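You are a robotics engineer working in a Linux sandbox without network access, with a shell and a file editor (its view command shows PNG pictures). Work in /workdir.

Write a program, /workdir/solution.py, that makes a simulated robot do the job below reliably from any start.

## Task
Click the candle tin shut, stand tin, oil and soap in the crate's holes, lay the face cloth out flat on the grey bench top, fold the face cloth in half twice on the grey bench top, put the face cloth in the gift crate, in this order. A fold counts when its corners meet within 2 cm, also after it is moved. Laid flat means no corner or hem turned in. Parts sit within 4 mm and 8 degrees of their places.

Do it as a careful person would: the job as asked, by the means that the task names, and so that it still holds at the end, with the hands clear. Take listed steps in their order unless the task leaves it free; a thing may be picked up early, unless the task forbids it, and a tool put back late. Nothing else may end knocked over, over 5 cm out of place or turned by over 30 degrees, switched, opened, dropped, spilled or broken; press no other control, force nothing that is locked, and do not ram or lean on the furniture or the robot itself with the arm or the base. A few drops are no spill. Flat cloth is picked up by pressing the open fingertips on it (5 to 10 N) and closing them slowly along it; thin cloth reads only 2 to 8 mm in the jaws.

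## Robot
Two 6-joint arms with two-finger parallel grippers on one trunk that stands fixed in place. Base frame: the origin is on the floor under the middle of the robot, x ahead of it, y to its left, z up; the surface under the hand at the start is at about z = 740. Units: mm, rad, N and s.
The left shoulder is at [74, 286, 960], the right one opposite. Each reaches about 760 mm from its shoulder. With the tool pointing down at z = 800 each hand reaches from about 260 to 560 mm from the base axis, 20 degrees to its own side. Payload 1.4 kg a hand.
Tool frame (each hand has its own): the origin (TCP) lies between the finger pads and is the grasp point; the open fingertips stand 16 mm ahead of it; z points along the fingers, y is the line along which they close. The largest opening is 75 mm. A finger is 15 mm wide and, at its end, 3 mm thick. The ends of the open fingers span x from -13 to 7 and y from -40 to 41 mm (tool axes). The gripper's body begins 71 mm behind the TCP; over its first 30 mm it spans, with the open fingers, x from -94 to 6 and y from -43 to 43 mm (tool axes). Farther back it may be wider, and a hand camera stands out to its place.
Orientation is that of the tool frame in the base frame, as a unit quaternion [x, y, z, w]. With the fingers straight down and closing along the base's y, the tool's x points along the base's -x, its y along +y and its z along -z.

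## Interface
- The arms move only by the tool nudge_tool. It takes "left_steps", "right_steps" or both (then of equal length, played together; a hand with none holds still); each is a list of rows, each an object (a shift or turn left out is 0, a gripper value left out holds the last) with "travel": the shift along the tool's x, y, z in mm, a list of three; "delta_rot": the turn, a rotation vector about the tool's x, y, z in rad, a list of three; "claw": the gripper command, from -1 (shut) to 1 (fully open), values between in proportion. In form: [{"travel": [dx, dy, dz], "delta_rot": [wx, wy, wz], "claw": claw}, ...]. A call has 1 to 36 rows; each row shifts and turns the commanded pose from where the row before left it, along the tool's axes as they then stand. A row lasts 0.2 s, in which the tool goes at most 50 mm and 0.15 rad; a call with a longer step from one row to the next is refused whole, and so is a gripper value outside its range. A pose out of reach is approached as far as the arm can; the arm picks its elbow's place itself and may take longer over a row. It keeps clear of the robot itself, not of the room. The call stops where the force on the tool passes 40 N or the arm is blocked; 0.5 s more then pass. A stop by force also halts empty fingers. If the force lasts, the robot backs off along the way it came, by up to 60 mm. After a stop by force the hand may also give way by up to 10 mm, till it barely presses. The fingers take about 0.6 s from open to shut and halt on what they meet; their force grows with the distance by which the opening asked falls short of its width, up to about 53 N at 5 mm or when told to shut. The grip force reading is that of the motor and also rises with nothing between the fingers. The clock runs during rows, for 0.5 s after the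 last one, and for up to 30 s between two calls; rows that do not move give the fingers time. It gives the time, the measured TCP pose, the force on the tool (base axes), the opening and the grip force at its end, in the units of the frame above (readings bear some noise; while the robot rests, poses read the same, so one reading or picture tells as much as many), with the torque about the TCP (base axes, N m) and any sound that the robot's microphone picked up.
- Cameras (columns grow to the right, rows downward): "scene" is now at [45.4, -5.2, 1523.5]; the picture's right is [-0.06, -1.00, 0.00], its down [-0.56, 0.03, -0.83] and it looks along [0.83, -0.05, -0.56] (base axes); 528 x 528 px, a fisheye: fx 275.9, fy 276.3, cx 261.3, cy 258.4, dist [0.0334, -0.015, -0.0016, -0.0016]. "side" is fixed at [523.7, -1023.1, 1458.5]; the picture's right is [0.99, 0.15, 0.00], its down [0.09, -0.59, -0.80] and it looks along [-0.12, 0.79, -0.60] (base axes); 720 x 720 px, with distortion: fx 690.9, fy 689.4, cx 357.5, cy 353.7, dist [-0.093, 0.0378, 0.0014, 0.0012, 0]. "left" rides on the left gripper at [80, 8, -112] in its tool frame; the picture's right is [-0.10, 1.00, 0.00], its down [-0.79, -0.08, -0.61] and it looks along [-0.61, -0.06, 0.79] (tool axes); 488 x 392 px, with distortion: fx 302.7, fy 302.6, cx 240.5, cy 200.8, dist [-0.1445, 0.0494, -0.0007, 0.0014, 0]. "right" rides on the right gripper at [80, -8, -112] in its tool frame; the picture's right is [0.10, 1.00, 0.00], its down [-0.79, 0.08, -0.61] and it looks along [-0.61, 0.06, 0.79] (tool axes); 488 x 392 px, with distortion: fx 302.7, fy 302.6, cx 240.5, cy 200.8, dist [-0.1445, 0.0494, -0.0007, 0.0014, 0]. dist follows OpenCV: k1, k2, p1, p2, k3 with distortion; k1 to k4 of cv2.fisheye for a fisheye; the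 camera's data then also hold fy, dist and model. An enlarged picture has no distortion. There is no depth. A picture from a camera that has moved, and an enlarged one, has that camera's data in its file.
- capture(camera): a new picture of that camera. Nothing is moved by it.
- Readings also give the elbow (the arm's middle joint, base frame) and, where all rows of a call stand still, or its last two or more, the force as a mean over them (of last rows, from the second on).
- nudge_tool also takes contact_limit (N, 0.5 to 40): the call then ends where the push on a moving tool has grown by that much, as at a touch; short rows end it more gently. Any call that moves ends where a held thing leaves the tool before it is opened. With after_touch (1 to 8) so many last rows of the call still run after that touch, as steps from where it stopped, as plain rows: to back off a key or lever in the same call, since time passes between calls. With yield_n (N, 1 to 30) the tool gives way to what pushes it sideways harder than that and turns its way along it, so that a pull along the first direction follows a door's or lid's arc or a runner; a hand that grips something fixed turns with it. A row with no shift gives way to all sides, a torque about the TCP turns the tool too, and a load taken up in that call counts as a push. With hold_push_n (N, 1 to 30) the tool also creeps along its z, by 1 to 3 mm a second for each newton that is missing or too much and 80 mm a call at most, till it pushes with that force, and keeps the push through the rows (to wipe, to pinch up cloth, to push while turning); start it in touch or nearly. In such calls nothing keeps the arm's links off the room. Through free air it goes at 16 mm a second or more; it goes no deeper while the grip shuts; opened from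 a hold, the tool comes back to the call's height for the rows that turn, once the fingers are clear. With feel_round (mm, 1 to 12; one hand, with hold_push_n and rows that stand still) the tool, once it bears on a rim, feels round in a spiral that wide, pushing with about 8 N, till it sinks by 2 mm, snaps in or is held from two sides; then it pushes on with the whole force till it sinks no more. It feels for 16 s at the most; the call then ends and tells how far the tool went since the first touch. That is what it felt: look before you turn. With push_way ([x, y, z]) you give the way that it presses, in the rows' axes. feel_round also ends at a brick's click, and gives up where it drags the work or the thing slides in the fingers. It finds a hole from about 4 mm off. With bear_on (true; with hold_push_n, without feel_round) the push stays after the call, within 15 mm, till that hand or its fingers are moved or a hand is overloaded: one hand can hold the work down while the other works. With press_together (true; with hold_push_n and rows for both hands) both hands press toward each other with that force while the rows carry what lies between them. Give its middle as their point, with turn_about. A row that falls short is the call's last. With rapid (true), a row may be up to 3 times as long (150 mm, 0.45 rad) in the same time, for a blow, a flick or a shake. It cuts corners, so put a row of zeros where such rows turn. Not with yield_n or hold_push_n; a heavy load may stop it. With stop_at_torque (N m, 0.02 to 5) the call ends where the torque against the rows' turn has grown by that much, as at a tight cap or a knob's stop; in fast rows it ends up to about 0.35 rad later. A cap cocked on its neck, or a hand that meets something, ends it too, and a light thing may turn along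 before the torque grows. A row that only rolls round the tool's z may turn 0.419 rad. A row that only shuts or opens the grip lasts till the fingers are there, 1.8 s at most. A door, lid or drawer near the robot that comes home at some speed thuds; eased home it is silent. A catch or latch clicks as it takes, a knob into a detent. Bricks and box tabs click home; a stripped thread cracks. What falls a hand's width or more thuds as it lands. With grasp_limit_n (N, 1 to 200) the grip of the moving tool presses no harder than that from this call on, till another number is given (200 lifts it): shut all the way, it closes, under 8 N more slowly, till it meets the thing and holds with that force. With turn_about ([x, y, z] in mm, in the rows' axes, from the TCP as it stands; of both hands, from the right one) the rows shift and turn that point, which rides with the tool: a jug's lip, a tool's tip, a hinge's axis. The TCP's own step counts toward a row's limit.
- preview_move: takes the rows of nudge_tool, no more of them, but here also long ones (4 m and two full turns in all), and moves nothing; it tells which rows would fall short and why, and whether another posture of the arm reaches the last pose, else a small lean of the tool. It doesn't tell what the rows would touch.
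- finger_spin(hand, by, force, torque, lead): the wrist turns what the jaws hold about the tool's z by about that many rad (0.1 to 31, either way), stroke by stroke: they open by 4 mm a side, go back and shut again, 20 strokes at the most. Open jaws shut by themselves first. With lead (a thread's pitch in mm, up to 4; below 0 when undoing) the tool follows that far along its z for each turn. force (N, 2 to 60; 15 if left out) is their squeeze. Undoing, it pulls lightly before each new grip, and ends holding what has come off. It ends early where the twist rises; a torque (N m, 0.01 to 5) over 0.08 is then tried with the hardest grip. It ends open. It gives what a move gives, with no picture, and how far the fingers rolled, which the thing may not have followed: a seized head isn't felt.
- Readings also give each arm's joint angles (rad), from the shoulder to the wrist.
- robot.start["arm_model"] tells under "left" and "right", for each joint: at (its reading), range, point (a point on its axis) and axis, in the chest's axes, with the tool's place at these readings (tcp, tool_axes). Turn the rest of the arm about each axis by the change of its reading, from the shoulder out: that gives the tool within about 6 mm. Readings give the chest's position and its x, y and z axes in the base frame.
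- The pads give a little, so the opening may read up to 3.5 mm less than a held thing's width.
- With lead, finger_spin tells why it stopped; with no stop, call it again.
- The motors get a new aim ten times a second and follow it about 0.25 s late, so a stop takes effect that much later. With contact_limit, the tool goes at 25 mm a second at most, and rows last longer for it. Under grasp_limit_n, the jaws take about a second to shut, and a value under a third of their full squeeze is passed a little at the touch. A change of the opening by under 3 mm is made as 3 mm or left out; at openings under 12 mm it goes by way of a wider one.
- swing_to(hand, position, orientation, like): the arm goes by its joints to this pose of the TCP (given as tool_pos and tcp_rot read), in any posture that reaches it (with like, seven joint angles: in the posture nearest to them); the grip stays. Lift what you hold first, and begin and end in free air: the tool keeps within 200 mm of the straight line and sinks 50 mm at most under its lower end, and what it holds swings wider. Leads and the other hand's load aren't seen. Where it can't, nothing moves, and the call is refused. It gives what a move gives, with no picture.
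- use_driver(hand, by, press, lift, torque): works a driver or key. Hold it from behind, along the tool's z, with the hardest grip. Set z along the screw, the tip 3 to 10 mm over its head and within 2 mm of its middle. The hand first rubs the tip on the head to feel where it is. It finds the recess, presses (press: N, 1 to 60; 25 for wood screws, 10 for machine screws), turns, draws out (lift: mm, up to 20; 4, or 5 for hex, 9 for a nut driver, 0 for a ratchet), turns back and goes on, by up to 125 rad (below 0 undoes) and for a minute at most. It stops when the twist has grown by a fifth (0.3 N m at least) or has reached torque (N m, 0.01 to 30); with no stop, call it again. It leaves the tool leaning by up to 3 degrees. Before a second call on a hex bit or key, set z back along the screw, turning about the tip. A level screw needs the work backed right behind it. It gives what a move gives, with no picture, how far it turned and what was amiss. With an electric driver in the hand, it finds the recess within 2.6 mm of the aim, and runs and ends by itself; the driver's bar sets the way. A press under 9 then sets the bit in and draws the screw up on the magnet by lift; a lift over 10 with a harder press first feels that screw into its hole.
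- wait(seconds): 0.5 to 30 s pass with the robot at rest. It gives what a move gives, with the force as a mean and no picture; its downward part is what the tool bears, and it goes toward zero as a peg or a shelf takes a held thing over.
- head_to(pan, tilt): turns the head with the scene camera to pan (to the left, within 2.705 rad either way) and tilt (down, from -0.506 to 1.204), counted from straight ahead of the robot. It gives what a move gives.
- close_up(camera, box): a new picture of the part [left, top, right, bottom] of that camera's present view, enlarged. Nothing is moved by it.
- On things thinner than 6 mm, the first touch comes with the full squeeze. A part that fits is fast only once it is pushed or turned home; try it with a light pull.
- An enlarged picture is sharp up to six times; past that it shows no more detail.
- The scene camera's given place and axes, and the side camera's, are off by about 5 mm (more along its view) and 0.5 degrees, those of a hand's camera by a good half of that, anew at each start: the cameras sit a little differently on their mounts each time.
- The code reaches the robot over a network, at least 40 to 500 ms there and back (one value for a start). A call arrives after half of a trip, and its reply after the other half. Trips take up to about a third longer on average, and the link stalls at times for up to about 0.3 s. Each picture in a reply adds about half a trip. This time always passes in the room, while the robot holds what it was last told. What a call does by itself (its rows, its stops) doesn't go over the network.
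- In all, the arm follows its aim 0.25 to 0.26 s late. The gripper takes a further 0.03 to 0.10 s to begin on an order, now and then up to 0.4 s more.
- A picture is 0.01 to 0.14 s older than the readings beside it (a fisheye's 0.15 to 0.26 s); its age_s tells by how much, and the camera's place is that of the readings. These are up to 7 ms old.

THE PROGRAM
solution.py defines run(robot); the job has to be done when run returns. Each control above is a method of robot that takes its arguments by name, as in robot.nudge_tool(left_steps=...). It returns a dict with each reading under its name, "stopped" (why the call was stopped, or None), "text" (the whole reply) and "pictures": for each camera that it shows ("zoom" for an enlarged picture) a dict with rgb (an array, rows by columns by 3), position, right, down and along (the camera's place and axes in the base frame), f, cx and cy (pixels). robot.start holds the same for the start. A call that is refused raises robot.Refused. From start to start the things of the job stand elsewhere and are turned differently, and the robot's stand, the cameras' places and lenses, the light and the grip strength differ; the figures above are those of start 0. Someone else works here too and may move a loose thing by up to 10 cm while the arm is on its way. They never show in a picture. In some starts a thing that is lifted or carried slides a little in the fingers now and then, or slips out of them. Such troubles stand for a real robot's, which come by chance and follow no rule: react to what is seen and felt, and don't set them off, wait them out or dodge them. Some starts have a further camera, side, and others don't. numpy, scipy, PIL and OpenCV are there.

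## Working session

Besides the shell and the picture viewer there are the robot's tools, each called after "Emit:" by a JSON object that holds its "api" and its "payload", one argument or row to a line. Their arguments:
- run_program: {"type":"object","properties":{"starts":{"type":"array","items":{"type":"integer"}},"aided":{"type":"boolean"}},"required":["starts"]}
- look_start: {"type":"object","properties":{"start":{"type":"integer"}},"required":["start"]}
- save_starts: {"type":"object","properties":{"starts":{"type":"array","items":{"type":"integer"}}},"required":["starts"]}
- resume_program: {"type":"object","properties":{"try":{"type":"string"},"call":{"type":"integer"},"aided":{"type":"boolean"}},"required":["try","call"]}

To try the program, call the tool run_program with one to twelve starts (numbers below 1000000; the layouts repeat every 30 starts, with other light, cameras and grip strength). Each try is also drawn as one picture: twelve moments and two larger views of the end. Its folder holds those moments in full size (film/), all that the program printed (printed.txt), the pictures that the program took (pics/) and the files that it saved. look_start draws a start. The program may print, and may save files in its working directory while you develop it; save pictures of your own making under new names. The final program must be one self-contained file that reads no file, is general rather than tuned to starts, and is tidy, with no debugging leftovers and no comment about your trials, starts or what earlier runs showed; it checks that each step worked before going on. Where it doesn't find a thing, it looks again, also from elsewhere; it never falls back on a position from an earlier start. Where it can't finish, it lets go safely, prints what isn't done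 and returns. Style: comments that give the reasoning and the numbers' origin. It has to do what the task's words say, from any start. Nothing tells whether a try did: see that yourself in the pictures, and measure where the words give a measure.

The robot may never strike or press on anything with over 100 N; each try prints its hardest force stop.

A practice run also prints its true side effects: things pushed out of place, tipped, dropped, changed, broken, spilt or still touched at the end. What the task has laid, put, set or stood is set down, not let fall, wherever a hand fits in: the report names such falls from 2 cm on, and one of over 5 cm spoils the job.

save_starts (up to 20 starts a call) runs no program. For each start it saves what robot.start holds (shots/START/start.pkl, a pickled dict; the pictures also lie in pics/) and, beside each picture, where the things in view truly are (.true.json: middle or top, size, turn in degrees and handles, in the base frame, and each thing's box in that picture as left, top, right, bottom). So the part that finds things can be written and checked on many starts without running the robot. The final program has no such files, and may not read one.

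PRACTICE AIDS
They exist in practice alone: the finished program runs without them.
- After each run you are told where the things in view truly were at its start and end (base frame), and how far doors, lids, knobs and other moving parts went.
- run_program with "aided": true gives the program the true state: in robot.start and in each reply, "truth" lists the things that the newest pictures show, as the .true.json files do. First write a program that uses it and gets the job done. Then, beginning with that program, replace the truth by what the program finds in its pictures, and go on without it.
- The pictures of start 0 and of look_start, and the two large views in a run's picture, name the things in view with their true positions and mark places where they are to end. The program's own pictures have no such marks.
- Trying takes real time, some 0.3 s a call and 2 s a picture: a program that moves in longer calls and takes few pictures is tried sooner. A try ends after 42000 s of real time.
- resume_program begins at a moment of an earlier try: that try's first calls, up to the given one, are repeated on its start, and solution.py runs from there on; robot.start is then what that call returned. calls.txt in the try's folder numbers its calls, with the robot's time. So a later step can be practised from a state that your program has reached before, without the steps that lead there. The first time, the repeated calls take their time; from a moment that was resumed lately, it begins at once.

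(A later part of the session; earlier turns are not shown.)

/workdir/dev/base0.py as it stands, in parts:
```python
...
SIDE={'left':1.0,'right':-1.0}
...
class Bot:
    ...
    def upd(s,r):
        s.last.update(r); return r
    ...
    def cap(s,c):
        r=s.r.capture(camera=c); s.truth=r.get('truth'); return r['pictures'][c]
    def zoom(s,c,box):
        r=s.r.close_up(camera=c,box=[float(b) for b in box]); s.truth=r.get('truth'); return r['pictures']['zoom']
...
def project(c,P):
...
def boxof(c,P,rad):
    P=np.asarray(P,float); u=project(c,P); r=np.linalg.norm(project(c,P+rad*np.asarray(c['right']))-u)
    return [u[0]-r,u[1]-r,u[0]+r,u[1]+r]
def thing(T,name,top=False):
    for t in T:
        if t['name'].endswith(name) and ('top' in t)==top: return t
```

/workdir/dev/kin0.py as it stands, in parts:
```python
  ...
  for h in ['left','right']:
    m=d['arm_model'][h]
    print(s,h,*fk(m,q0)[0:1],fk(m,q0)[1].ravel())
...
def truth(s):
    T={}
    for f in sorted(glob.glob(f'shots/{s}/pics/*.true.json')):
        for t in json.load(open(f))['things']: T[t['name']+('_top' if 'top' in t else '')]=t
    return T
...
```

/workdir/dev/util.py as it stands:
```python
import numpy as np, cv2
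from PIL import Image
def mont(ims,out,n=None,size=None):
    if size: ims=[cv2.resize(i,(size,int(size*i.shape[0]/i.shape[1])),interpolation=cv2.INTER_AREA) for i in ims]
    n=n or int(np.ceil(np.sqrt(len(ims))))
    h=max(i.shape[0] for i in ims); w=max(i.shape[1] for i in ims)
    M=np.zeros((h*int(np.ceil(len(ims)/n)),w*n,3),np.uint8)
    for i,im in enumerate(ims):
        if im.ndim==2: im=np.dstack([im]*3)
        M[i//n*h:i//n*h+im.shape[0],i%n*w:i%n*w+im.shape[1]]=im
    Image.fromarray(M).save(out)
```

View /workdir/dev/m1.png

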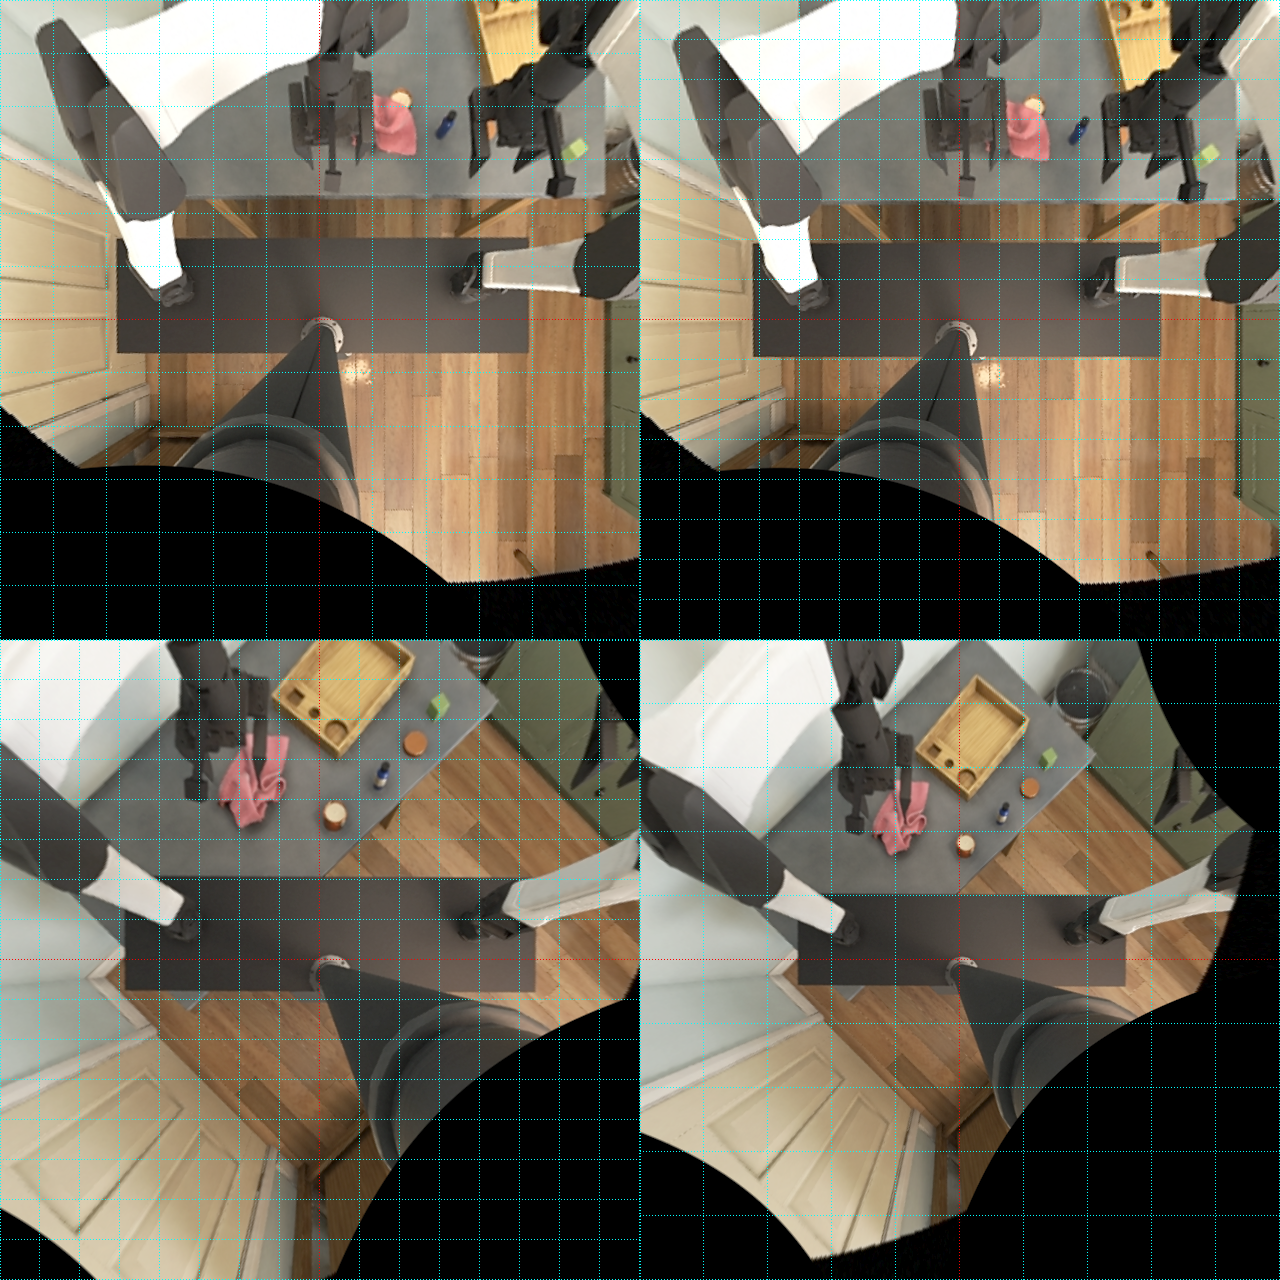

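```bash
cd /workdir; python3 - <<'E'
exec(open('dev/base0.py').read())
import sys; sys.path.insert(0,'dev')
from util import *
cams={3:[2.92,3.24,-3.89,-0.25,-0.05,-0.14],7:[-0.01,-2.07,0.1,0.09,-0.04,0.1],20:[-3.58,0.81,-0.16,-0.15,-0.09,-0.07]}
ims=[]
for s,v in cams.items():
    T,D,S,sc=pickle.load(open(f'runs/004_start{s}/e1.pkl','rb'))
    st=np.array([x[2]['rgb'] for x in S]); im=np.percentile(st,85,axis=0).astype(np.uint8)
    M=[]
    for q,(p,R),c in S:
        M.append(np.r_[R.T@(c['position']-p),R.T@c['right'],R.T@c['down'],R.T@c['along']])
    M=np.array(M); print(s,M.mean(0).round(3).tolist(),M.std(0)[:4].round(3).tolist(),c['f'],c['cx'],c['cy']); M=M.mean(0)
    Rm=Rot.from_rotvec(np.radians(v[3:])).as_matrix()
    c=dict(c,position=M[:3]+v[:3],right=Rm@M[3:6],down=Rm@M[6:9],along=Rm@M[9:])
    big=cv2.resize(im,None,fx=6,fy=6,interpolation=cv2.INTER_CUBIC); big=((big/255.)**.6*255).astype(np.uint8)
    for sg in(-1,1):
        P=np.array([(6,37.5,16),(6,40.5,16),(-6,40.5,16),(-6,37.5,16),(6,37.5,0),(6,42.5,0),(6,38,-10),(6,44.5,-10)])*[1,sg,1]
        for u in project(c,P): cv2.circle(big,(int(u[0]*6+2.5),int(u[1]*6+2.5)),3,(255,0,0),-1)
    ims.append(big[135*6:215*6,130*6:360*6])
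mont(ims,'dev/m1.png',1,1000)
E
```

```text
3 [79.935, -7.681, -111.27, 0.098, 0.995, 0.001, -0.787, 0.078, -0.612, -0.609, 0.06, 0.791] [0.223, 0.319, 0.201, 0.001] 302.7 240.5 200.8
7 [80.284, -7.878, -111.526, 0.097, 0.995, -0.001, -0.787, 0.076, -0.613, -0.61, 0.061, 0.79] [0.154, 0.312, 0.183, 0.001] 302.7 240.5 200.8
20 [80.2, -8.074, -111.429, 0.098, 0.995, -0.001, -0.787, 0.077, -0.612, -0.609, 0.061, 0.791] [0.18, 0.236, 0.181, 0.001] 302.7 240.5 200.8
```

View /workdir/dev/m1.png

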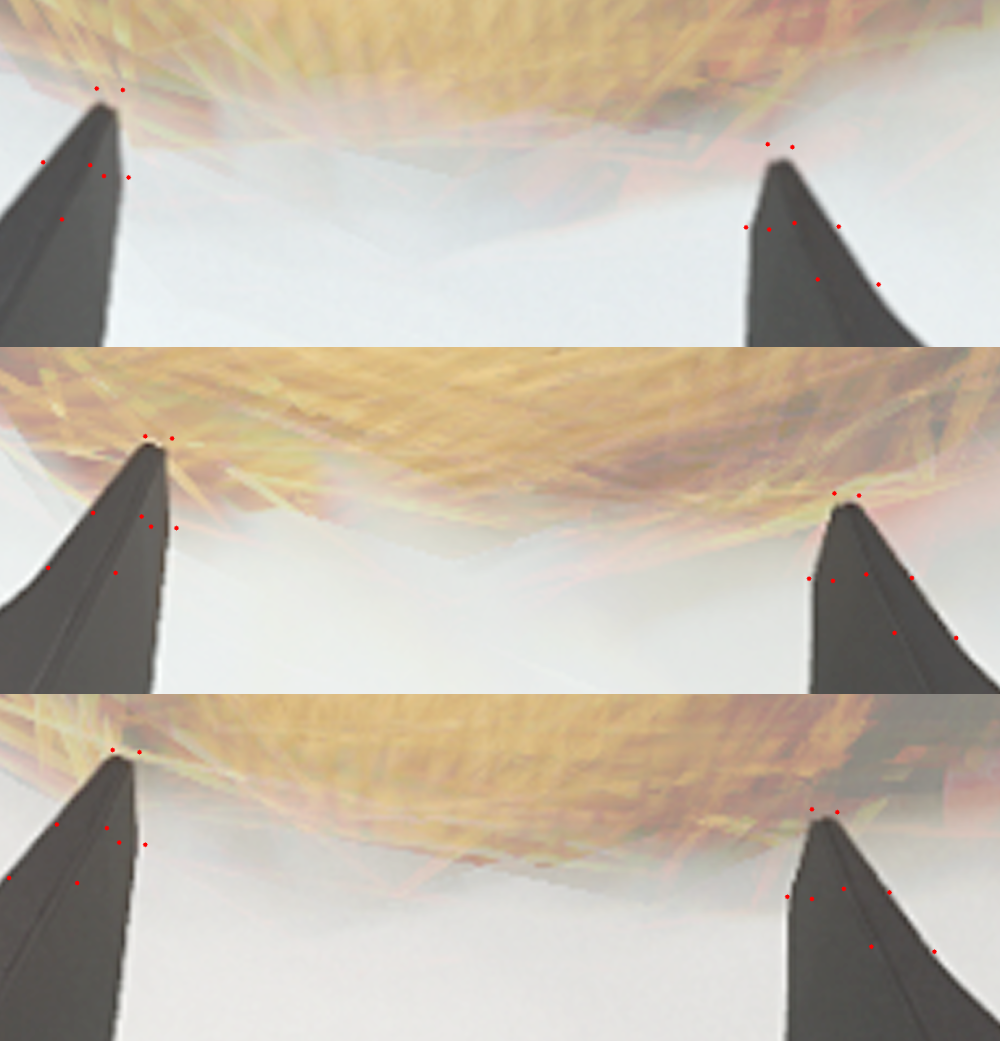

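```bash
mkdir -p /workdir/src; cd /workdir
cat > src/10_geometry.py <<'E'
import numpy as np
import cv2
from scipy.ndimage import gaussian_filter1d
from scipy.optimize import least_squares
from scipy.spatial.transform import Rotation

# Units are mm, rad and N. Poses are 4 x 4 matrices in the base frame.
TABLE = 740.0                       # the bench top's height, from the task
UP = np.array([0.0, 0.0, 1.0])


class Trouble(Exception):
    """A step that did not work; the caller may look again and retry."""


# ---------------------------------------------------------------- geometry

def turn(axis, angle):
    """Rotation matrices about x (0), y (1) or z (2), for any array of angles."""
    angle = np.asarray(angle, float)
    i, j = (axis + 1) % 3, (axis + 2) % 3
    R = np.zeros(angle.shape + (3, 3))
    R[..., axis, axis] = 1
    R[..., i, i] = R[..., j, j] = np.cos(angle)
    R[..., j, i] = np.sin(angle)
    R[..., i, j] = -np.sin(angle)
    return R


def pose(p, R=np.eye(3)):
    p = np.asarray(p, float)
    T = np.zeros(np.broadcast_shapes(p.shape[:-1], R.shape[:-2]) + (4, 4))
    T[..., :3, :3], T[..., :3, 3], T[..., 3, 3] = R, p, 1
    return T


def standing(xy, yaw=0.0, z=TABLE):
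    """The pose of an upright thing whose foot is at xy."""
    return pose([xy[0], xy[1], z], turn(2, yaw))


def shifted(T, by):
    return pose(T[..., :3, 3] + by, T[..., :3, :3])


def apply(T, points):
    return np.asarray(points, float) @ np.swapaxes(T[..., :3, :3], -1, -2) + (
        T[..., None, :3, 3] if T.ndim > 2 else T[:3, 3])


def rotvec(R):
    return Rotation.from_matrix(R).as_rotvec()


def rotmat(v):
    return Rotation.from_rotvec(v).as_matrix()


def wrap(angle, period=2 * np.pi):
    return (angle + period / 2) % period - period / 2


def unit(v):
    return v / (np.linalg.norm(v, axis=-1, keepdims=True) + 1e-12)


def norm(v):
    return np.linalg.norm(v, axis=-1)


def bearing(v):
    return np.arctan2(v[..., 1], v[..., 0])


def heading(angle):
    return np.stack([np.cos(angle), np.sin(angle)], -1)


def cross2(a, b):
    return a[..., 0] * b[..., 1] - a[..., 1] * b[..., 0]


def at_height(xy, z):
    xy = np.asarray(xy, float)[..., :2]
    return np.concatenate([xy, np.broadcast_to(z, xy.shape[:-1])[..., None]], -1)


def yaw_of(T):
    return bearing(T[..., :2, 0])


def lean_of(T):
    """The angle between a thing's own z and the vertical."""
    return np.arccos(np.clip(T[2, 2], -1, 1))


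FINGERS_DOWN = np.diag([-1.0, 1.0, -1.0])


def tool(azimuth, tilt=0.0, lean=0.0):
    """A hand's orientation: fingers down, camera behind and looking towards `azimuth`; then the
    fingertips swung forward by `tilt` (the jaws stay level) and to the left by `lean`."""
    return turn(2, azimuth) @ turn(1, -np.asarray(tilt)) @ turn(0, lean) @ FINGERS_DOWN


def tool_angles(R):
    M = R @ FINGERS_DOWN
    return np.array([np.arctan2(M[1, 0], M[0, 0]), np.arcsin(M[2, 0]), np.arctan2(M[2, 1], M[2, 2])])


# -------------------------------------------------------------- kinematics
# Link sizes and joint ranges are those of robot.start["arm_model"], taken at the posture with the
# upper arm upright and the fingers down. `side` is +1 for the left arm and -1 for the right.
UPPER_ARM = 264.0
FOREARM = np.array([245.0, 0.0, 60.0])
WRIST_DROP = 74.0                           # from the wrist's pitch axis to its centre
WRIST_TO_TCP = np.array([-44.0, 0.0, -166.3])
# The elbow is straight at 0.24 rad; stopping at 0.42 keeps away from that singularity.
JOINT_RANGE = np.array([[-2.583, 3.019], [-1.536, 2.059], [0.42, 3.054],
                        [-1.536, 1.536], [0.035, 3.107], [-2.059, 2.059]])


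def arm_base(side):
    return np.array([60.0, 300.0 * side, 960.0])


def forward(side, q):
    """The poses of shoulder, elbow, forearm's end and TCP at the joint angles q."""
    q = np.moveaxis(np.asarray(q, float), -1, 0)
    base = pose(arm_base(side), turn(2, -side * q[0]))
    shoulder = base @ pose([20, 0, 0], turn(1, q[1]))
    elbow = shoulder @ pose([0, 0, UPPER_ARM], turn(1, q[2] - np.pi / 2))
    wrist = elbow @ pose(FOREARM, turn(1, q[3] - np.pi / 2))
    flange = wrist @ pose([0, 0, -WRIST_DROP], turn(0, side * (q[4] - np.pi / 2)) @ turn(2, side * q[5]))
    return shoulder, elbow, wrist, flange @ pose(WRIST_TO_TCP, FINGERS_DOWN)


def inverse(side, T):
    """Joint angles for TCP poses, elbow up. Out of reach, the elbow's angle leaves its range."""
    R = T[..., :3, :3] @ FINGERS_DOWN
    centre = T[..., :3, 3] - R @ WRIST_TO_TCP - arm_base(side)
    swing = bearing(centre)
    M = turn(2, -swing) @ R
    pitch = np.arctan2(M[..., 0, 2], M[..., 2, 2])
    out = norm(centre[..., :2]) - 20 + WRIST_DROP * np.sin(pitch)
    up = centre[..., 2] + WRIST_DROP * np.cos(pitch)
    a, b, wanted = UPPER_ARM, norm(FOREARM), np.hypot(out, up)
    d = np.clip(wanted, 20, a + b - 1e-6)
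    q1 = np.pi / 2 - np.arctan2(up, out) - np.arccos((a * a + d * d - b * b) / (2 * a * d))
    q2 = np.pi + np.arctan2(FOREARM[2], FOREARM[0]) - np.arccos((a * a + b * b - d * d) / (2 * a * b))
    return np.stack([-side * swing, q1, q2 - np.maximum(wanted - d, 0) / 100, pitch - q1 - q2 + np.pi,
                     np.pi / 2 + side * np.arcsin(np.clip(-M[..., 1, 2], -1, 1)),
                     side * np.arctan2(M[..., 1, 0], M[..., 1, 1])], -1)


# ------------------------------------------------------------------ shapes
# The gripper in its tool frame: the task's figures, with the finger's taper read off a side view.
# A finger's front edge is at x = 6; by height z, where its back edge lies and how thick it is.
FINGER_Z = np.array([-66.0, -56.0, -44.0, -32.0, -10.0, 16.0])
FINGER_BACK = np.array([-94.0, -94.0, -62.0, -48.0, -28.0, -6.0])
FINGER_THICK = np.array([25.0, 25.0, 21.0, 16.0, 7.0, 3.0])
FINGERTIP = 16.0
WIDE_OPEN = 75.0


def hand_spheres(side, opening):
    """Spheres (x, y, z, radius) that cover the hand, in the tool frame."""
    rows = []
    for z in (14.5, 7, -2, -12, -22, -33, -45, -56):
        back, thick = np.interp(z, FINGER_Z, FINGER_BACK), np.interp(z, FINGER_Z, FINGER_THICK)
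        r = thick / 2
        for x in np.linspace(6 - r, back + r, max(2, int((6 - back) / max(thick, 7)) + 1)):
            rows += [(x, s * (opening / 2 + r), z, r) for s in (-1, 1)]
    rows += [(x, y, -77, 14) for x in (-6, -31, -56, -82) for y in (-31, -10, 10, 31)]
    rows += [(-44, 0, z, 31) for z in (-105, -135, -165)] + [(-80, 0, -98, 18)]
    rows += [(x, 6 * side, -119, 8) for x in (0, 20, 40, 60)] + [(84, 8 * side, -118, 19)]
    return np.array(rows)


def moved_spheres(T, spheres):
    centres = apply(T, spheres[:, :3])
    return np.concatenate([centres, np.broadcast_to(spheres[:, 3:], centres.shape[:-1] + (1,))], -1)


def link_spheres(side, T):
    """Spheres that cover the upper arm (the first four), the forearm and the wrist's motors."""
    shoulder, elbow, wrist, _ = forward(side, inverse(side, T))
    upper = np.array([(0, 0, z, 40) for z in (60, 130, 200, 264)], float)
    fore = np.array([(x, 0, 55, 42) for x in (30, 85, 140, 195, 245)], float)
    motors = np.array([(20, 0, -30, 42), (60, 0, -74, 38), (80, 0, -74, 36)], float)
    return np.concatenate([moved_spheres(shoulder, upper), moved_spheres(elbow, fore),
                           moved_spheres(wrist, motors)], -2)


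def solid(T, x=(0, 0), y=(0, 0), z=(0, 0), radius=0.0):
    """An upright box with rounded sides, given by its extents in the frame T; with extents of
    zero in x and y it is a cylinder."""
    centre = apply(T, [np.mean(x), np.mean(y), 0])
    return np.array([centre[0], centre[1], yaw_of(T), (x[1] - x[0]) / 2, (y[1] - y[0]) / 2, radius,
                     centre[2] + z[0], centre[2] + z[1]])


def distance(points, solids):
    """From each point to the nearest of the solids; below zero inside one."""
    nearest = np.full(points.shape[:-1], 1e4)
    for x, y, yaw, half_x, half_y, radius, low, high in solids:
        dx, dy, c, s = points[..., 0] - x, points[..., 1] - y, np.cos(yaw), np.sin(yaw)
        a, b = abs(c * dx + s * dy) - half_x, abs(c * dy - s * dx) - half_y
        a = np.hypot(np.maximum(a, 0), np.maximum(b, 0)) + np.minimum(np.maximum(a, b), 0) - radius
        b = np.maximum(low - points[..., 2], points[..., 2] - high)
        nearest = np.minimum(nearest, np.hypot(np.maximum(a, 0), np.maximum(b, 0))
                             + np.minimum(np.maximum(a, b), 0))
    return nearest


def gap(spheres, solids):
    return (distance(spheres[..., :3], solids) - spheres[..., 3]).min(-1)


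def gap_between(a, b):
    """The least gap between two sets of spheres."""
    d2 = (a[..., :, None, :3] - b[..., None, :, :3]) ** 2
    return (np.sqrt(d2.sum(-1)) - a[..., :, None, 3] - b[..., None, :, 3]).min((-1, -2))


# The robot's own shoulder plate and mast, measured in its head camera's picture.
OWN_BODY = [solid(np.eye(4), (-65, 162), (-402, 402), (850, 895)),
            solid(pose([-30, 0, 0]), z=(895, 1500), radius=30)]


def ring(radius, z, n=48):
    return at_height(radius * heading(np.arange(n) * 2 * np.pi / n), z)


def rounded_cube(size, r):
    grid = np.stack(np.meshgrid(*[(0, 0.4, 1)] * 3), -1).reshape(-1, 3)[1:]
    corner = size / 2 - r + r * unit(grid)
    return np.vstack([corner * (a, b, c) for a in (-1, 1) for b in (-1, 1) for c in (-1, 1)]) + UP * size / 2


class Part:
    """One of the small things. Its frame is at the middle of its foot. `hulls` are the convex
    pieces of its coloured skin, whose outline is looked for in the pictures."""

    def __init__(self, name, colour, radius, height, hulls, grip_z, grip_width, hole=None, square=False):
        self.name, self.colour, self.radius, self.height, self.hulls = name, colour, radius, height, hulls
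        self.grip_z, self.grip_width, self.hole, self.square = grip_z, grip_width, hole, square

    def solid(self, T):
        if lean_of(T) > 0.6 and not self.square:
            T, r = standing(T[:2, 3], bearing(T[:2, 2])), self.radius
            return solid(T, (0, self.height), (-r, r), (0, 2 * r))
        if self.square:
            return solid(T, (-self.radius, self.radius), (-self.radius, self.radius), (0, self.height))
        return solid(T, z=(0, self.height), radius=self.radius)

    def spheres(self):
        reach = self.radius * (1.3 if self.square else 1.0) - 3
        centres = np.vstack([ring(reach, z, 12) for z in (3, self.height / 2, self.height - 3)])
        return np.c_[centres, np.full(len(centres), 3.0)]


# The things' sizes, and the holes' places in the crate's frame, were measured in enlarged pictures.
TIN_BODY = np.vstack([ring(26.0, 0), ring(26.8, 0.8), ring(26.8, 39.5)])
TIN_NECK = np.vstack([ring(25.4, 40), ring(25.4, 50)])
LID_SKIN = np.vstack([ring(27.8, 0), ring(27.8, 11.3), ring(26.8, 12.4)])
LID_SEAT = 40.0                     # the height of the lid's rim on the shut tin
LID = Part("lid", "copper", 28, 12.5, [LID_SKIN], 8, 55.6)
OPEN_TIN = Part("open tin", "copper", 27, 50, [TIN_BODY, TIN_NECK], 30, 53.6)
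TIN = Part("tin", "copper", 28, 52.5, [TIN_BODY, LID_SKIN + UP * LID_SEAT], 38, 54.5, hole=(98, 60))
OIL = Part("oil", "blue", 14, 76, [np.vstack([ring(12.5, 0), ring(14, 2), ring(14, 52), ring(12.5, 56)])],
           50, 28, hole=(98, -7))
SOAP = Part("soap", "green", 17, 34, [rounded_cube(34, 2.0)], 30, 34, hole=(98, -66), square=True)

# The crate's frame is under its middle, with x towards the holes.
CRATE_X, CRATE_Y, CRATE_RIM, CRATE_WALL, CRATE_FLOOR = 142.0, 102.0, 40.0, 6.0, 5.0
INSERT_X, INSERT_TOP = 60.0, 22.0   # where the block with the holes begins, and its height
HOLE_PLAY = 0.8                     # all round each thing
BAY = np.array([(INSERT_X - CRATE_X + CRATE_WALL) / 2, 0.0, CRATE_FLOOR])
BENCH = np.array([265.0, 540.0])    # half its depth and length; its frame's x points to the wall


def crate_solids(T):
    x, y, w = CRATE_X, CRATE_Y, CRATE_WALL
    return [solid(T, (-x, x), (-y, y), (0, CRATE_FLOOR)), solid(T, (INSERT_X, x), (-y, y), (0, INSERT_TOP)),
            solid(T, (-x, w - x), (-y, y), (0, CRATE_RIM)), solid(T, (x - w, x), (-y, y), (0, CRATE_RIM)),
            solid(T, (-x, x), (-y, w - y), (0, CRATE_RIM)), solid(T, (-x, x), (y - w, y), (0, CRATE_RIM))]


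E
cat > dev/build.py <<'E'
import sys,glob,re
final='--final' in sys.argv
src=''.join(open(f).read() for f in sorted(glob.glob('/workdir/src/*.py')))
if final:
    src=''.join(l for l in src.splitlines(True) if not l.rstrip().endswith('#D'))
else:
    src+='\n'+open('/workdir/dev/debug.py').read()
    for f in sys.argv[1:]:
        if not f.startswith('--'): src+='\n'+open(f).read()
out='/workdir/dev/sol.py' if '--lib' in sys.argv else '/workdir/solution.py'
open(out,'w').write(src.rstrip()+'\n'); compile(src,out,'exec'); print(out,len(src.splitlines()),'lines')
E
cat > dev/e3.py <<'E'
def run(robot):
    b=Bot(robot); T=robot.start['truth']; D={}
    for h,s in SIDE.items():
        b.swing(h,[60+200*np.cos(1.4),s*(300+200*np.sin(1.4)),1000],tool(s*1.4,0.1))
    b.upd(robot.head_to(pan=-0.15,tilt=1.0)); b.upd(robot.wait(seconds=.5)); sc=D['scene']=b.cap('scene'); T=b.truth
    def z(P,rad): return b.zoom('scene',np.clip(boxof(sc,P,rad),0,528))
    for n,rad in(('crate',200),('tin',100),('lid',100),('bottle',100),('cube',100),('cloth',190)): D[n]=z(thing(T,n)['centre'],rad)
    pickle.dump((T,D),open('e3.pkl','wb'))
E
cat dev/base0.py dev/e3.py > solution.py
```

```text
(no output)
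```

Emit:
{"api": "run_program", "payload": {
  "starts": [1,2,6,9,12,18,19,24,27,28],
  "aided": true
}}

```text
start 1: the program ran to its end; ended at 12 s after 11 calls; force stops 0; side effects: none; picture: runs/006_start1/film.png
truly, at the start (base frame, mm): gift crate middle [603.0, -375.0, 760.0], turned -71.0 degrees; copper candle tin middle [524.0, -90.0, 765.0], turned 126.0 degrees; bath oil bottle middle [429.0, -218.0, 778.0], turned 2.0 degrees; soap cube middle [383.0, -313.0, 757.0], turned 5.0 degrees; copper tin lid middle [356.0, -503.0, 746.0], turned 28.0 degrees; face cloth middle [483.0, 20.0, 765.0], its own corners [[533.0, 71.0, 743.0], [440.0, 38.0, 743.0], [418.0, -116.0, 743.0], [583.0, 64.0, 745.0]], 28% lying open; grey bench top top [573.0, 0.0, 740.0], turned -90.0 degrees; gift crate top [590.0, -339.0, 745.0], turned -71.0 degrees
truly, at the end (base frame, mm): gift crate middle [603.0, -375.0, 760.0], turned -71.0 degrees; copper candle tin middle [524.0, -90.0, 765.0], turned 126.0 degrees; bath oil bottle middle [429.0, -218.0, 778.0], turned 2.0 degrees; soap cube middle [383.0, -313.0, 757.0], turned 5.0 degrees; copper tin lid middle [356.0, -503.0, 746.0], turned 28.0 degrees; face cloth middle [483.0, 20.0, 765.0], its own corners [[533.0, 71.0, 743.0], [440.0, 38.0, 743.0], [418.0, -116.0, 743.0], [583.0, 64.0, 745.0]], 28% lying open; grey bench top top [573.0, 0.0, 740.0], turned -90.0 degrees; gift crate top [590.0, -339.0, 745.0], turned -71.0 degrees

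start 2: the program ran to its end; ended at 7 s after 11 calls; force stops 0; side effects: none; picture: runs/006_start2/film.png
truly, at the start (base frame, mm): gift crate middle [543.0, -141.0, 760.0], turned -102.0 degrees; copper candle tin middle [280.0, 133.0, 765.0], turned 88.0 degrees; bath oil bottle middle [371.0, 158.0, 778.0], turned 2.0 degrees; soap cube middle [357.0, -208.0, 757.0], turned 169.0 degrees; copper tin lid middle [351.0, -44.0, 746.0], turned 177.0 degrees; face cloth middle [404.0, 278.0, 763.0], its own corners [[426.0, 335.0, 743.0], [347.0, 277.0, 745.0], [406.0, 125.0, 743.0], [451.0, 357.0, 743.0]], 31% lying open; grey bench top top [473.0, 150.0, 740.0], turned -90.0 degrees; gift crate top [550.0, -104.0, 745.0], turned -102.0 degrees
truly, at the end (base frame, mm): gift crate middle [543.0, -141.0, 760.0], turned -102.0 degrees; copper candle tin middle [280.0, 133.0, 765.0], turned 88.0 degrees; bath oil bottle middle [371.0, 158.0, 778.0], turned 2.0 degrees; soap cube middle [357.0, -208.0, 757.0], turned 169.0 degrees; copper tin lid middle [351.0, -44.0, 746.0], turned 177.0 degrees; face cloth middle [404.0, 278.0, 763.0], its own corners [[426.0, 335.0, 743.0], [347.0, 277.0, 745.0], [406.0, 125.0, 743.0], [451.0, 357.0, 743.0]], 31% lying open; grey bench top top [473.0, 150.0, 740.0], turned -90.0 degrees; gift crate top [550.0, -104.0, 745.0], turned -102.0 degrees

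start 6: the program ran to its end; ended at 8 s after 11 calls; force stops 0; side effects: none; picture: runs/006_start6/film.png
truly, at the start (base frame, mm): gift crate middle [502.0, -373.0, 760.0], turned -63.0 degrees; copper candle tin middle [253.0, -474.0, 765.0], turned 63.0 degrees; bath oil bottle middle [209.0, -224.0, 778.0], turned 25.0 degrees; soap cube middle [309.0, -264.0, 757.0], turned -178.0 degrees; copper tin lid middle [225.0, -573.0, 746.0], turned 57.0 degrees; face cloth middle [411.0, -59.0, 763.0], its own corners [[415.0, 13.0, 744.0], [354.0, -78.0, 743.0], [445.0, -213.0, 743.0], [439.0, 26.0, 743.0]], 31% lying open; grey bench top top [423.0, -100.0, 740.0], turned -90.0 degrees; gift crate top [484.0, -339.0, 745.0], turned -63.0 degrees
truly, at the end (base frame, mm): gift crate middle [502.0, -373.0, 760.0], turned -63.0 degrees; copper candle tin middle [253.0, -474.0, 765.0], turned 63.0 degrees; bath oil bottle middle [209.0, -224.0, 778.0], turned 25.0 degrees; soap cube middle [309.0, -264.0, 757.0], turned -178.0 degrees; copper tin lid middle [225.0, -573.0, 746.0], turned 57.0 degrees; face cloth middle [411.0, -59.0, 763.0], its own corners [[415.0, 13.0, 744.0], [354.0, -78.0, 743.0], [445.0, -213.0, 743.0], [439.0, 26.0, 743.0]], 31% lying open; grey bench top top [423.0, -100.0, 740.0], turned -90.0 degrees; gift crate top [484.0, -339.0, 745.0], turned -63.0 degrees

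start 9: the program ran to its end; ended at 9 s after 11 calls; force stops 0; side effects: none; picture: runs/006_start9/film.png
truly, at the start (base frame, mm): gift crate middle [667.0, -478.0, 760.0], turned 14.0 degrees; copper candle tin middle [499.0, -182.0, 765.0], turned 173.0 degrees; bath oil bottle middle [448.0, -291.0, 778.0], turned 99.0 degrees; soap cube middle [396.0, -606.0, 757.0], turned 128.0 degrees; copper tin lid middle [452.0, -394.0, 746.0], turned -86.0 degrees; face cloth middle [468.0, -96.0, 767.0], its own corners [[525.0, -53.0, 743.0], [424.0, -73.0, 743.0], [396.0, -228.0, 743.0], [542.0, -61.0, 743.0]], 25% lying open; grey bench top top [573.0, -150.0, 740.0], turned -90.0 degrees; gift crate top [630.0, -487.0, 745.0], turned 14.0 degrees
truly, at the end (base frame, mm): gift crate middle [667.0, -478.0, 760.0], turned 14.0 degrees; copper candle tin middle [499.0, -182.0, 765.0], turned 173.0 degrees; bath oil bottle middle [448.0, -291.0, 778.0], turned 99.0 degrees; soap cube middle [396.0, -606.0, 757.0], turned 128.0 degrees; copper tin lid middle [452.0, -394.0, 746.0], turned -86.0 degrees; face cloth middle [468.0, -96.0, 767.0], its own corners [[525.0, -53.0, 743.0], [424.0, -73.0, 743.0], [396.0, -228.0, 743.0], [542.0, -61.0, 743.0]], 25% lying open; grey bench top top [573.0, -150.0, 740.0], turned -90.0 degrees; gift crate top [630.0, -487.0, 745.0], turned 14.0 degrees

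start 12: the program ran to its end; ended at 8 s after 11 calls; force stops 0; side effects: none; picture: runs/006_start12/film.png
truly, at the start (base frame, mm): gift crate middle [627.0, -98.0, 760.0], turned -155.0 degrees; copper candle tin middle [426.0, 204.0, 765.0], turned -79.0 degrees; bath oil bottle middle [336.0, -213.0, 778.0], turned -165.0 degrees; soap cube middle [355.0, -113.0, 757.0], turned -174.0 degrees; copper tin lid middle [371.0, 88.0, 746.0], turned 46.0 degrees; face cloth middle [500.0, 221.0, 766.0], its own corners [[536.0, 276.0, 744.0], [456.0, 228.0, 744.0], [463.0, 71.0, 743.0], [546.0, 277.0, 743.0]], 27% lying open; grey bench top top [573.0, 250.0, 740.0], turned -90.0 degrees; gift crate top [661.0, -82.0, 745.0], turned -155.0 degrees
truly, at the end (base frame, mm): gift crate middle [627.0, -98.0, 760.0], turned -155.0 degrees; copper candle tin middle [426.0, 204.0, 765.0], turned -79.0 degrees; bath oil bottle middle [336.0, -213.0, 778.0], turned -165.0 degrees; soap cube middle [355.0, -113.0, 757.0], turned -174.0 degrees; copper tin lid middle [371.0, 88.0, 746.0], turned 46.0 degrees; face cloth middle [500.0, 221.0, 766.0], its own corners [[536.0, 276.0, 744.0], [456.0, 228.0, 744.0], [463.0, 71.0, 743.0], [546.0, 277.0, 743.0]], 27% lying open; grey bench top top [573.0, 250.0, 740.0], turned -90.0 degrees; gift crate top [661.0, -82.0, 745.0], turned -155.0 degrees

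start 18: the program ran to its end; ended at 9 s after 11 calls; force stops 0; side effects: none; picture: runs/006_start18/film.png
truly, at the start (base frame, mm): gift crate middle [679.0, 15.0, 760.0], turned -157.0 degrees; copper candle tin middle [366.0, -64.0, 765.0], turned -40.0 degrees; bath oil bottle middle [419.0, 43.0, 778.0], turned -92.0 degrees; soap cube middle [741.0, -258.0, 757.0], turned 72.0 degrees; copper tin lid middle [535.0, -175.0, 746.0], turned 51.0 degrees; face cloth middle [328.0, 147.0, 765.0], its own corners [[283.0, 209.0, 743.0], [301.0, 110.0, 743.0], [450.0, 58.0, 743.0], [292.0, 223.0, 743.0]], 28% lying open; grey bench top top [441.0, 158.0, 740.0], turned -45.0 degrees; gift crate top [714.0, 30.0, 745.0], turned -157.0 degrees
truly, at the end (base frame, mm): gift crate middle [679.0, 15.0, 760.0], turned -157.0 degrees; copper candle tin middle [366.0, -64.0, 765.0], turned -40.0 degrees; bath oil bottle middle [419.0, 43.0, 778.0], turned -92.0 degrees; soap cube middle [741.0, -258.0, 757.0], turned 72.0 degrees; copper tin lid middle [535.0, -175.0, 746.0], turned 51.0 degrees; face cloth middle [328.0, 147.0, 765.0], its own corners [[283.0, 209.0, 743.0], [301.0, 110.0, 743.0], [450.0, 58.0, 743.0], [292.0, 223.0, 743.0]], 28% lying open; grey bench top top [441.0, 158.0, 740.0], turned -45.0 degrees; gift crate top [714.0, 30.0, 745.0], turned -157.0 degrees

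start 19: the program ran to its end; ended at 7 s after 11 calls; force stops 0; side effects: none; picture: runs/006_start19/film.png
truly, at the start (base frame, mm): gift crate middle [550.0, 306.0, 760.0], turned -58.0 degrees; copper candle tin middle [436.0, 107.0, 765.0], turned 51.0 degrees; bath oil bottle middle [603.0, 27.0, 778.0], turned 21.0 degrees; soap cube middle [677.0, 76.0, 757.0], turned -157.0 degrees; copper tin lid middle [297.0, 261.0, 746.0], turned -59.0 degrees; face cloth middle [358.0, 343.0, 769.0], its own corners [[316.0, 403.0, 743.0], [331.0, 306.0, 743.0], [468.0, 240.0, 746.0], [380.0, 445.0, 743.0]], 24% lying open; grey bench top top [405.0, 405.0, 740.0], turned -45.0 degrees; gift crate top [530.0, 338.0, 745.0], turned -58.0 degrees
truly, at the end (base frame, mm): gift crate middle [550.0, 306.0, 760.0], turned -58.0 degrees; copper candle tin middle [436.0, 107.0, 765.0], turned 51.0 degrees; bath oil bottle middle [603.0, 27.0, 778.0], turned 21.0 degrees; soap cube middle [677.0, 76.0, 757.0], turned -157.0 degrees; copper tin lid middle [297.0, 261.0, 746.0], turned -59.0 degrees; face cloth middle [358.0, 343.0, 769.0], its own corners [[316.0, 403.0, 743.0], [331.0, 306.0, 743.0], [468.0, 240.0, 746.0], [380.0, 445.0, 743.0]], 24% lying open; grey bench top top [405.0, 405.0, 740.0], turned -45.0 degrees; gift crate top [530.0, 338.0, 745.0], turned -58.0 degrees

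start 24: the program ran to its end; ended at 7 s after 11 calls; force stops 0; side effects: none; picture: runs/006_start24/film.png
truly, at the start (base frame, mm): gift crate middle [711.0, -26.0, 760.0], turned -65.0 degrees; copper candle tin middle [319.0, 27.0, 765.0], turned 9.0 degrees; bath oil bottle middle [473.0, -190.0, 778.0], turned -10.0 degrees; soap cube middle [572.0, -288.0, 757.0], turned 57.0 degrees; copper tin lid middle [663.0, -267.0, 746.0], turned -39.0 degrees; face cloth middle [404.0, 92.0, 765.0], its own corners [[396.0, 156.0, 743.0], [360.0, 64.0, 743.0], [465.0, -54.0, 743.0], [411.0, 169.0, 743.0]], 30% lying open; gift crate top [696.0, 9.0, 745.0], turned -65.0 degrees
truly, at the end (base frame, mm): gift crate middle [711.0, -26.0, 760.0], turned -65.0 degrees; copper candle tin middle [319.0, 27.0, 765.0], turned 9.0 degrees; bath oil bottle middle [473.0, -190.0, 778.0], turned -10.0 degrees; soap cube middle [572.0, -288.0, 757.0], turned 57.0 degrees; copper tin lid middle [663.0, -267.0, 746.0], turned -39.0 degrees; face cloth middle [404.0, 92.0, 765.0], its own corners [[396.0, 156.0, 743.0], [360.0, 64.0, 743.0], [465.0, -54.0, 743.0], [411.0, 169.0, 743.0]], 30% lying open; gift crate top [696.0, 9.0, 745.0], turned -65.0 degrees

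start 27: the program ran to its end; ended at 7 s after 11 calls; force stops 0; side effects: none; picture: runs/006_start27/film.png
truly, at the start (base frame, mm): gift crate middle [733.0, -42.0, 760.0], turned -77.0 degrees; copper candle tin middle [435.0, -60.0, 765.0], turned -83.0 degrees; bath oil bottle middle [648.0, -258.0, 778.0], turned 58.0 degrees; soap cube middle [520.0, -269.0, 757.0], turned -59.0 degrees; copper tin lid middle [493.0, -181.0, 746.0], turned -40.0 degrees; face cloth middle [444.0, 121.0, 765.0], its own corners [[424.0, 187.0, 745.0], [409.0, 89.0, 743.0], [531.0, -12.0, 743.0], [428.0, 198.0, 743.0]], 29% lying open; grey bench top top [511.0, 87.0, 740.0], turned -45.0 degrees; gift crate top [724.0, -5.0, 745.0], turned -77.0 degrees
truly, at the end (base frame, mm): gift crate middle [733.0, -42.0, 760.0], turned -77.0 degrees; copper candle tin middle [435.0, -60.0, 765.0], turned -83.0 degrees; bath oil bottle middle [648.0, -258.0, 778.0], turned 58.0 degrees; soap cube middle [520.0, -269.0, 757.0], turned -59.0 degrees; copper tin lid middle [493.0, -181.0, 746.0], turned -40.0 degrees; face cloth middle [444.0, 121.0, 765.0], its own corners [[424.0, 187.0, 745.0], [409.0, 89.0, 743.0], [531.0, -12.0, 743.0], [428.0, 198.0, 743.0]], 29% lying open; grey bench top top [511.0, 87.0, 740.0], turned -45.0 degrees; gift crate top [724.0, -5.0, 745.0], turned -77.0 degrees

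start 28: the program ran to its end; ended at 7 s after 11 calls; force stops 0; side effects: none; picture: runs/006_start28/film.png
truly, at the start (base frame, mm): gift crate middle [485.0, -300.0, 760.0], turned -75.0 degrees; copper candle tin middle [229.0, -229.0, 765.0], turned -115.0 degrees; bath oil bottle middle [235.0, -372.0, 778.0], turned -106.0 degrees; soap cube middle [227.0, -433.0, 757.0], turned 127.0 degrees; copper tin lid middle [231.0, 5.0, 746.0], turned 44.0 degrees; face cloth middle [333.0, 30.0, 765.0], its own corners [[395.0, 84.0, 743.0], [292.0, 53.0, 743.0], [269.0, -96.0, 743.0], [437.0, 59.0, 745.0]], 30% lying open; grey bench top top [423.0, 0.0, 740.0], turned -90.0 degrees; gift crate top [475.0, -264.0, 745.0], turned -75.0 degrees
truly, at the end (base frame, mm): gift crate middle [485.0, -300.0, 760.0], turned -75.0 degrees; copper candle tin middle [229.0, -229.0, 765.0], turned -115.0 degrees; bath oil bottle middle [235.0, -372.0, 778.0], turned -106.0 degrees; soap cube middle [227.0, -433.0, 757.0], turned 127.0 degrees; copper tin lid middle [231.0, 5.0, 746.0], turned 44.0 degrees; face cloth middle [333.0, 30.0, 765.0], its own corners [[395.0, 84.0, 743.0], [292.0, 53.0, 743.0], [269.0, -96.0, 743.0], [437.0, 59.0, 745.0]], 30% lying open; grey bench top top [423.0, 0.0, 740.0], turned -90.0 degrees; gift crate top [475.0, -264.0, 745.0], turned -75.0 degrees
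```

```bash
cd /workdir; python3 - <<'E'
import pickle,sys,glob
sys.path.insert(0,'dev')
from util import *
ims=[pickle.load(open(f,'rb'))[1]['scene']['rgb'][120:420] for f in sorted(glob.glob('runs/006_*/e3.pkl'))]
mont(ims[:9],'dev/m1.png',3)
E
```

```text
(no output)
```

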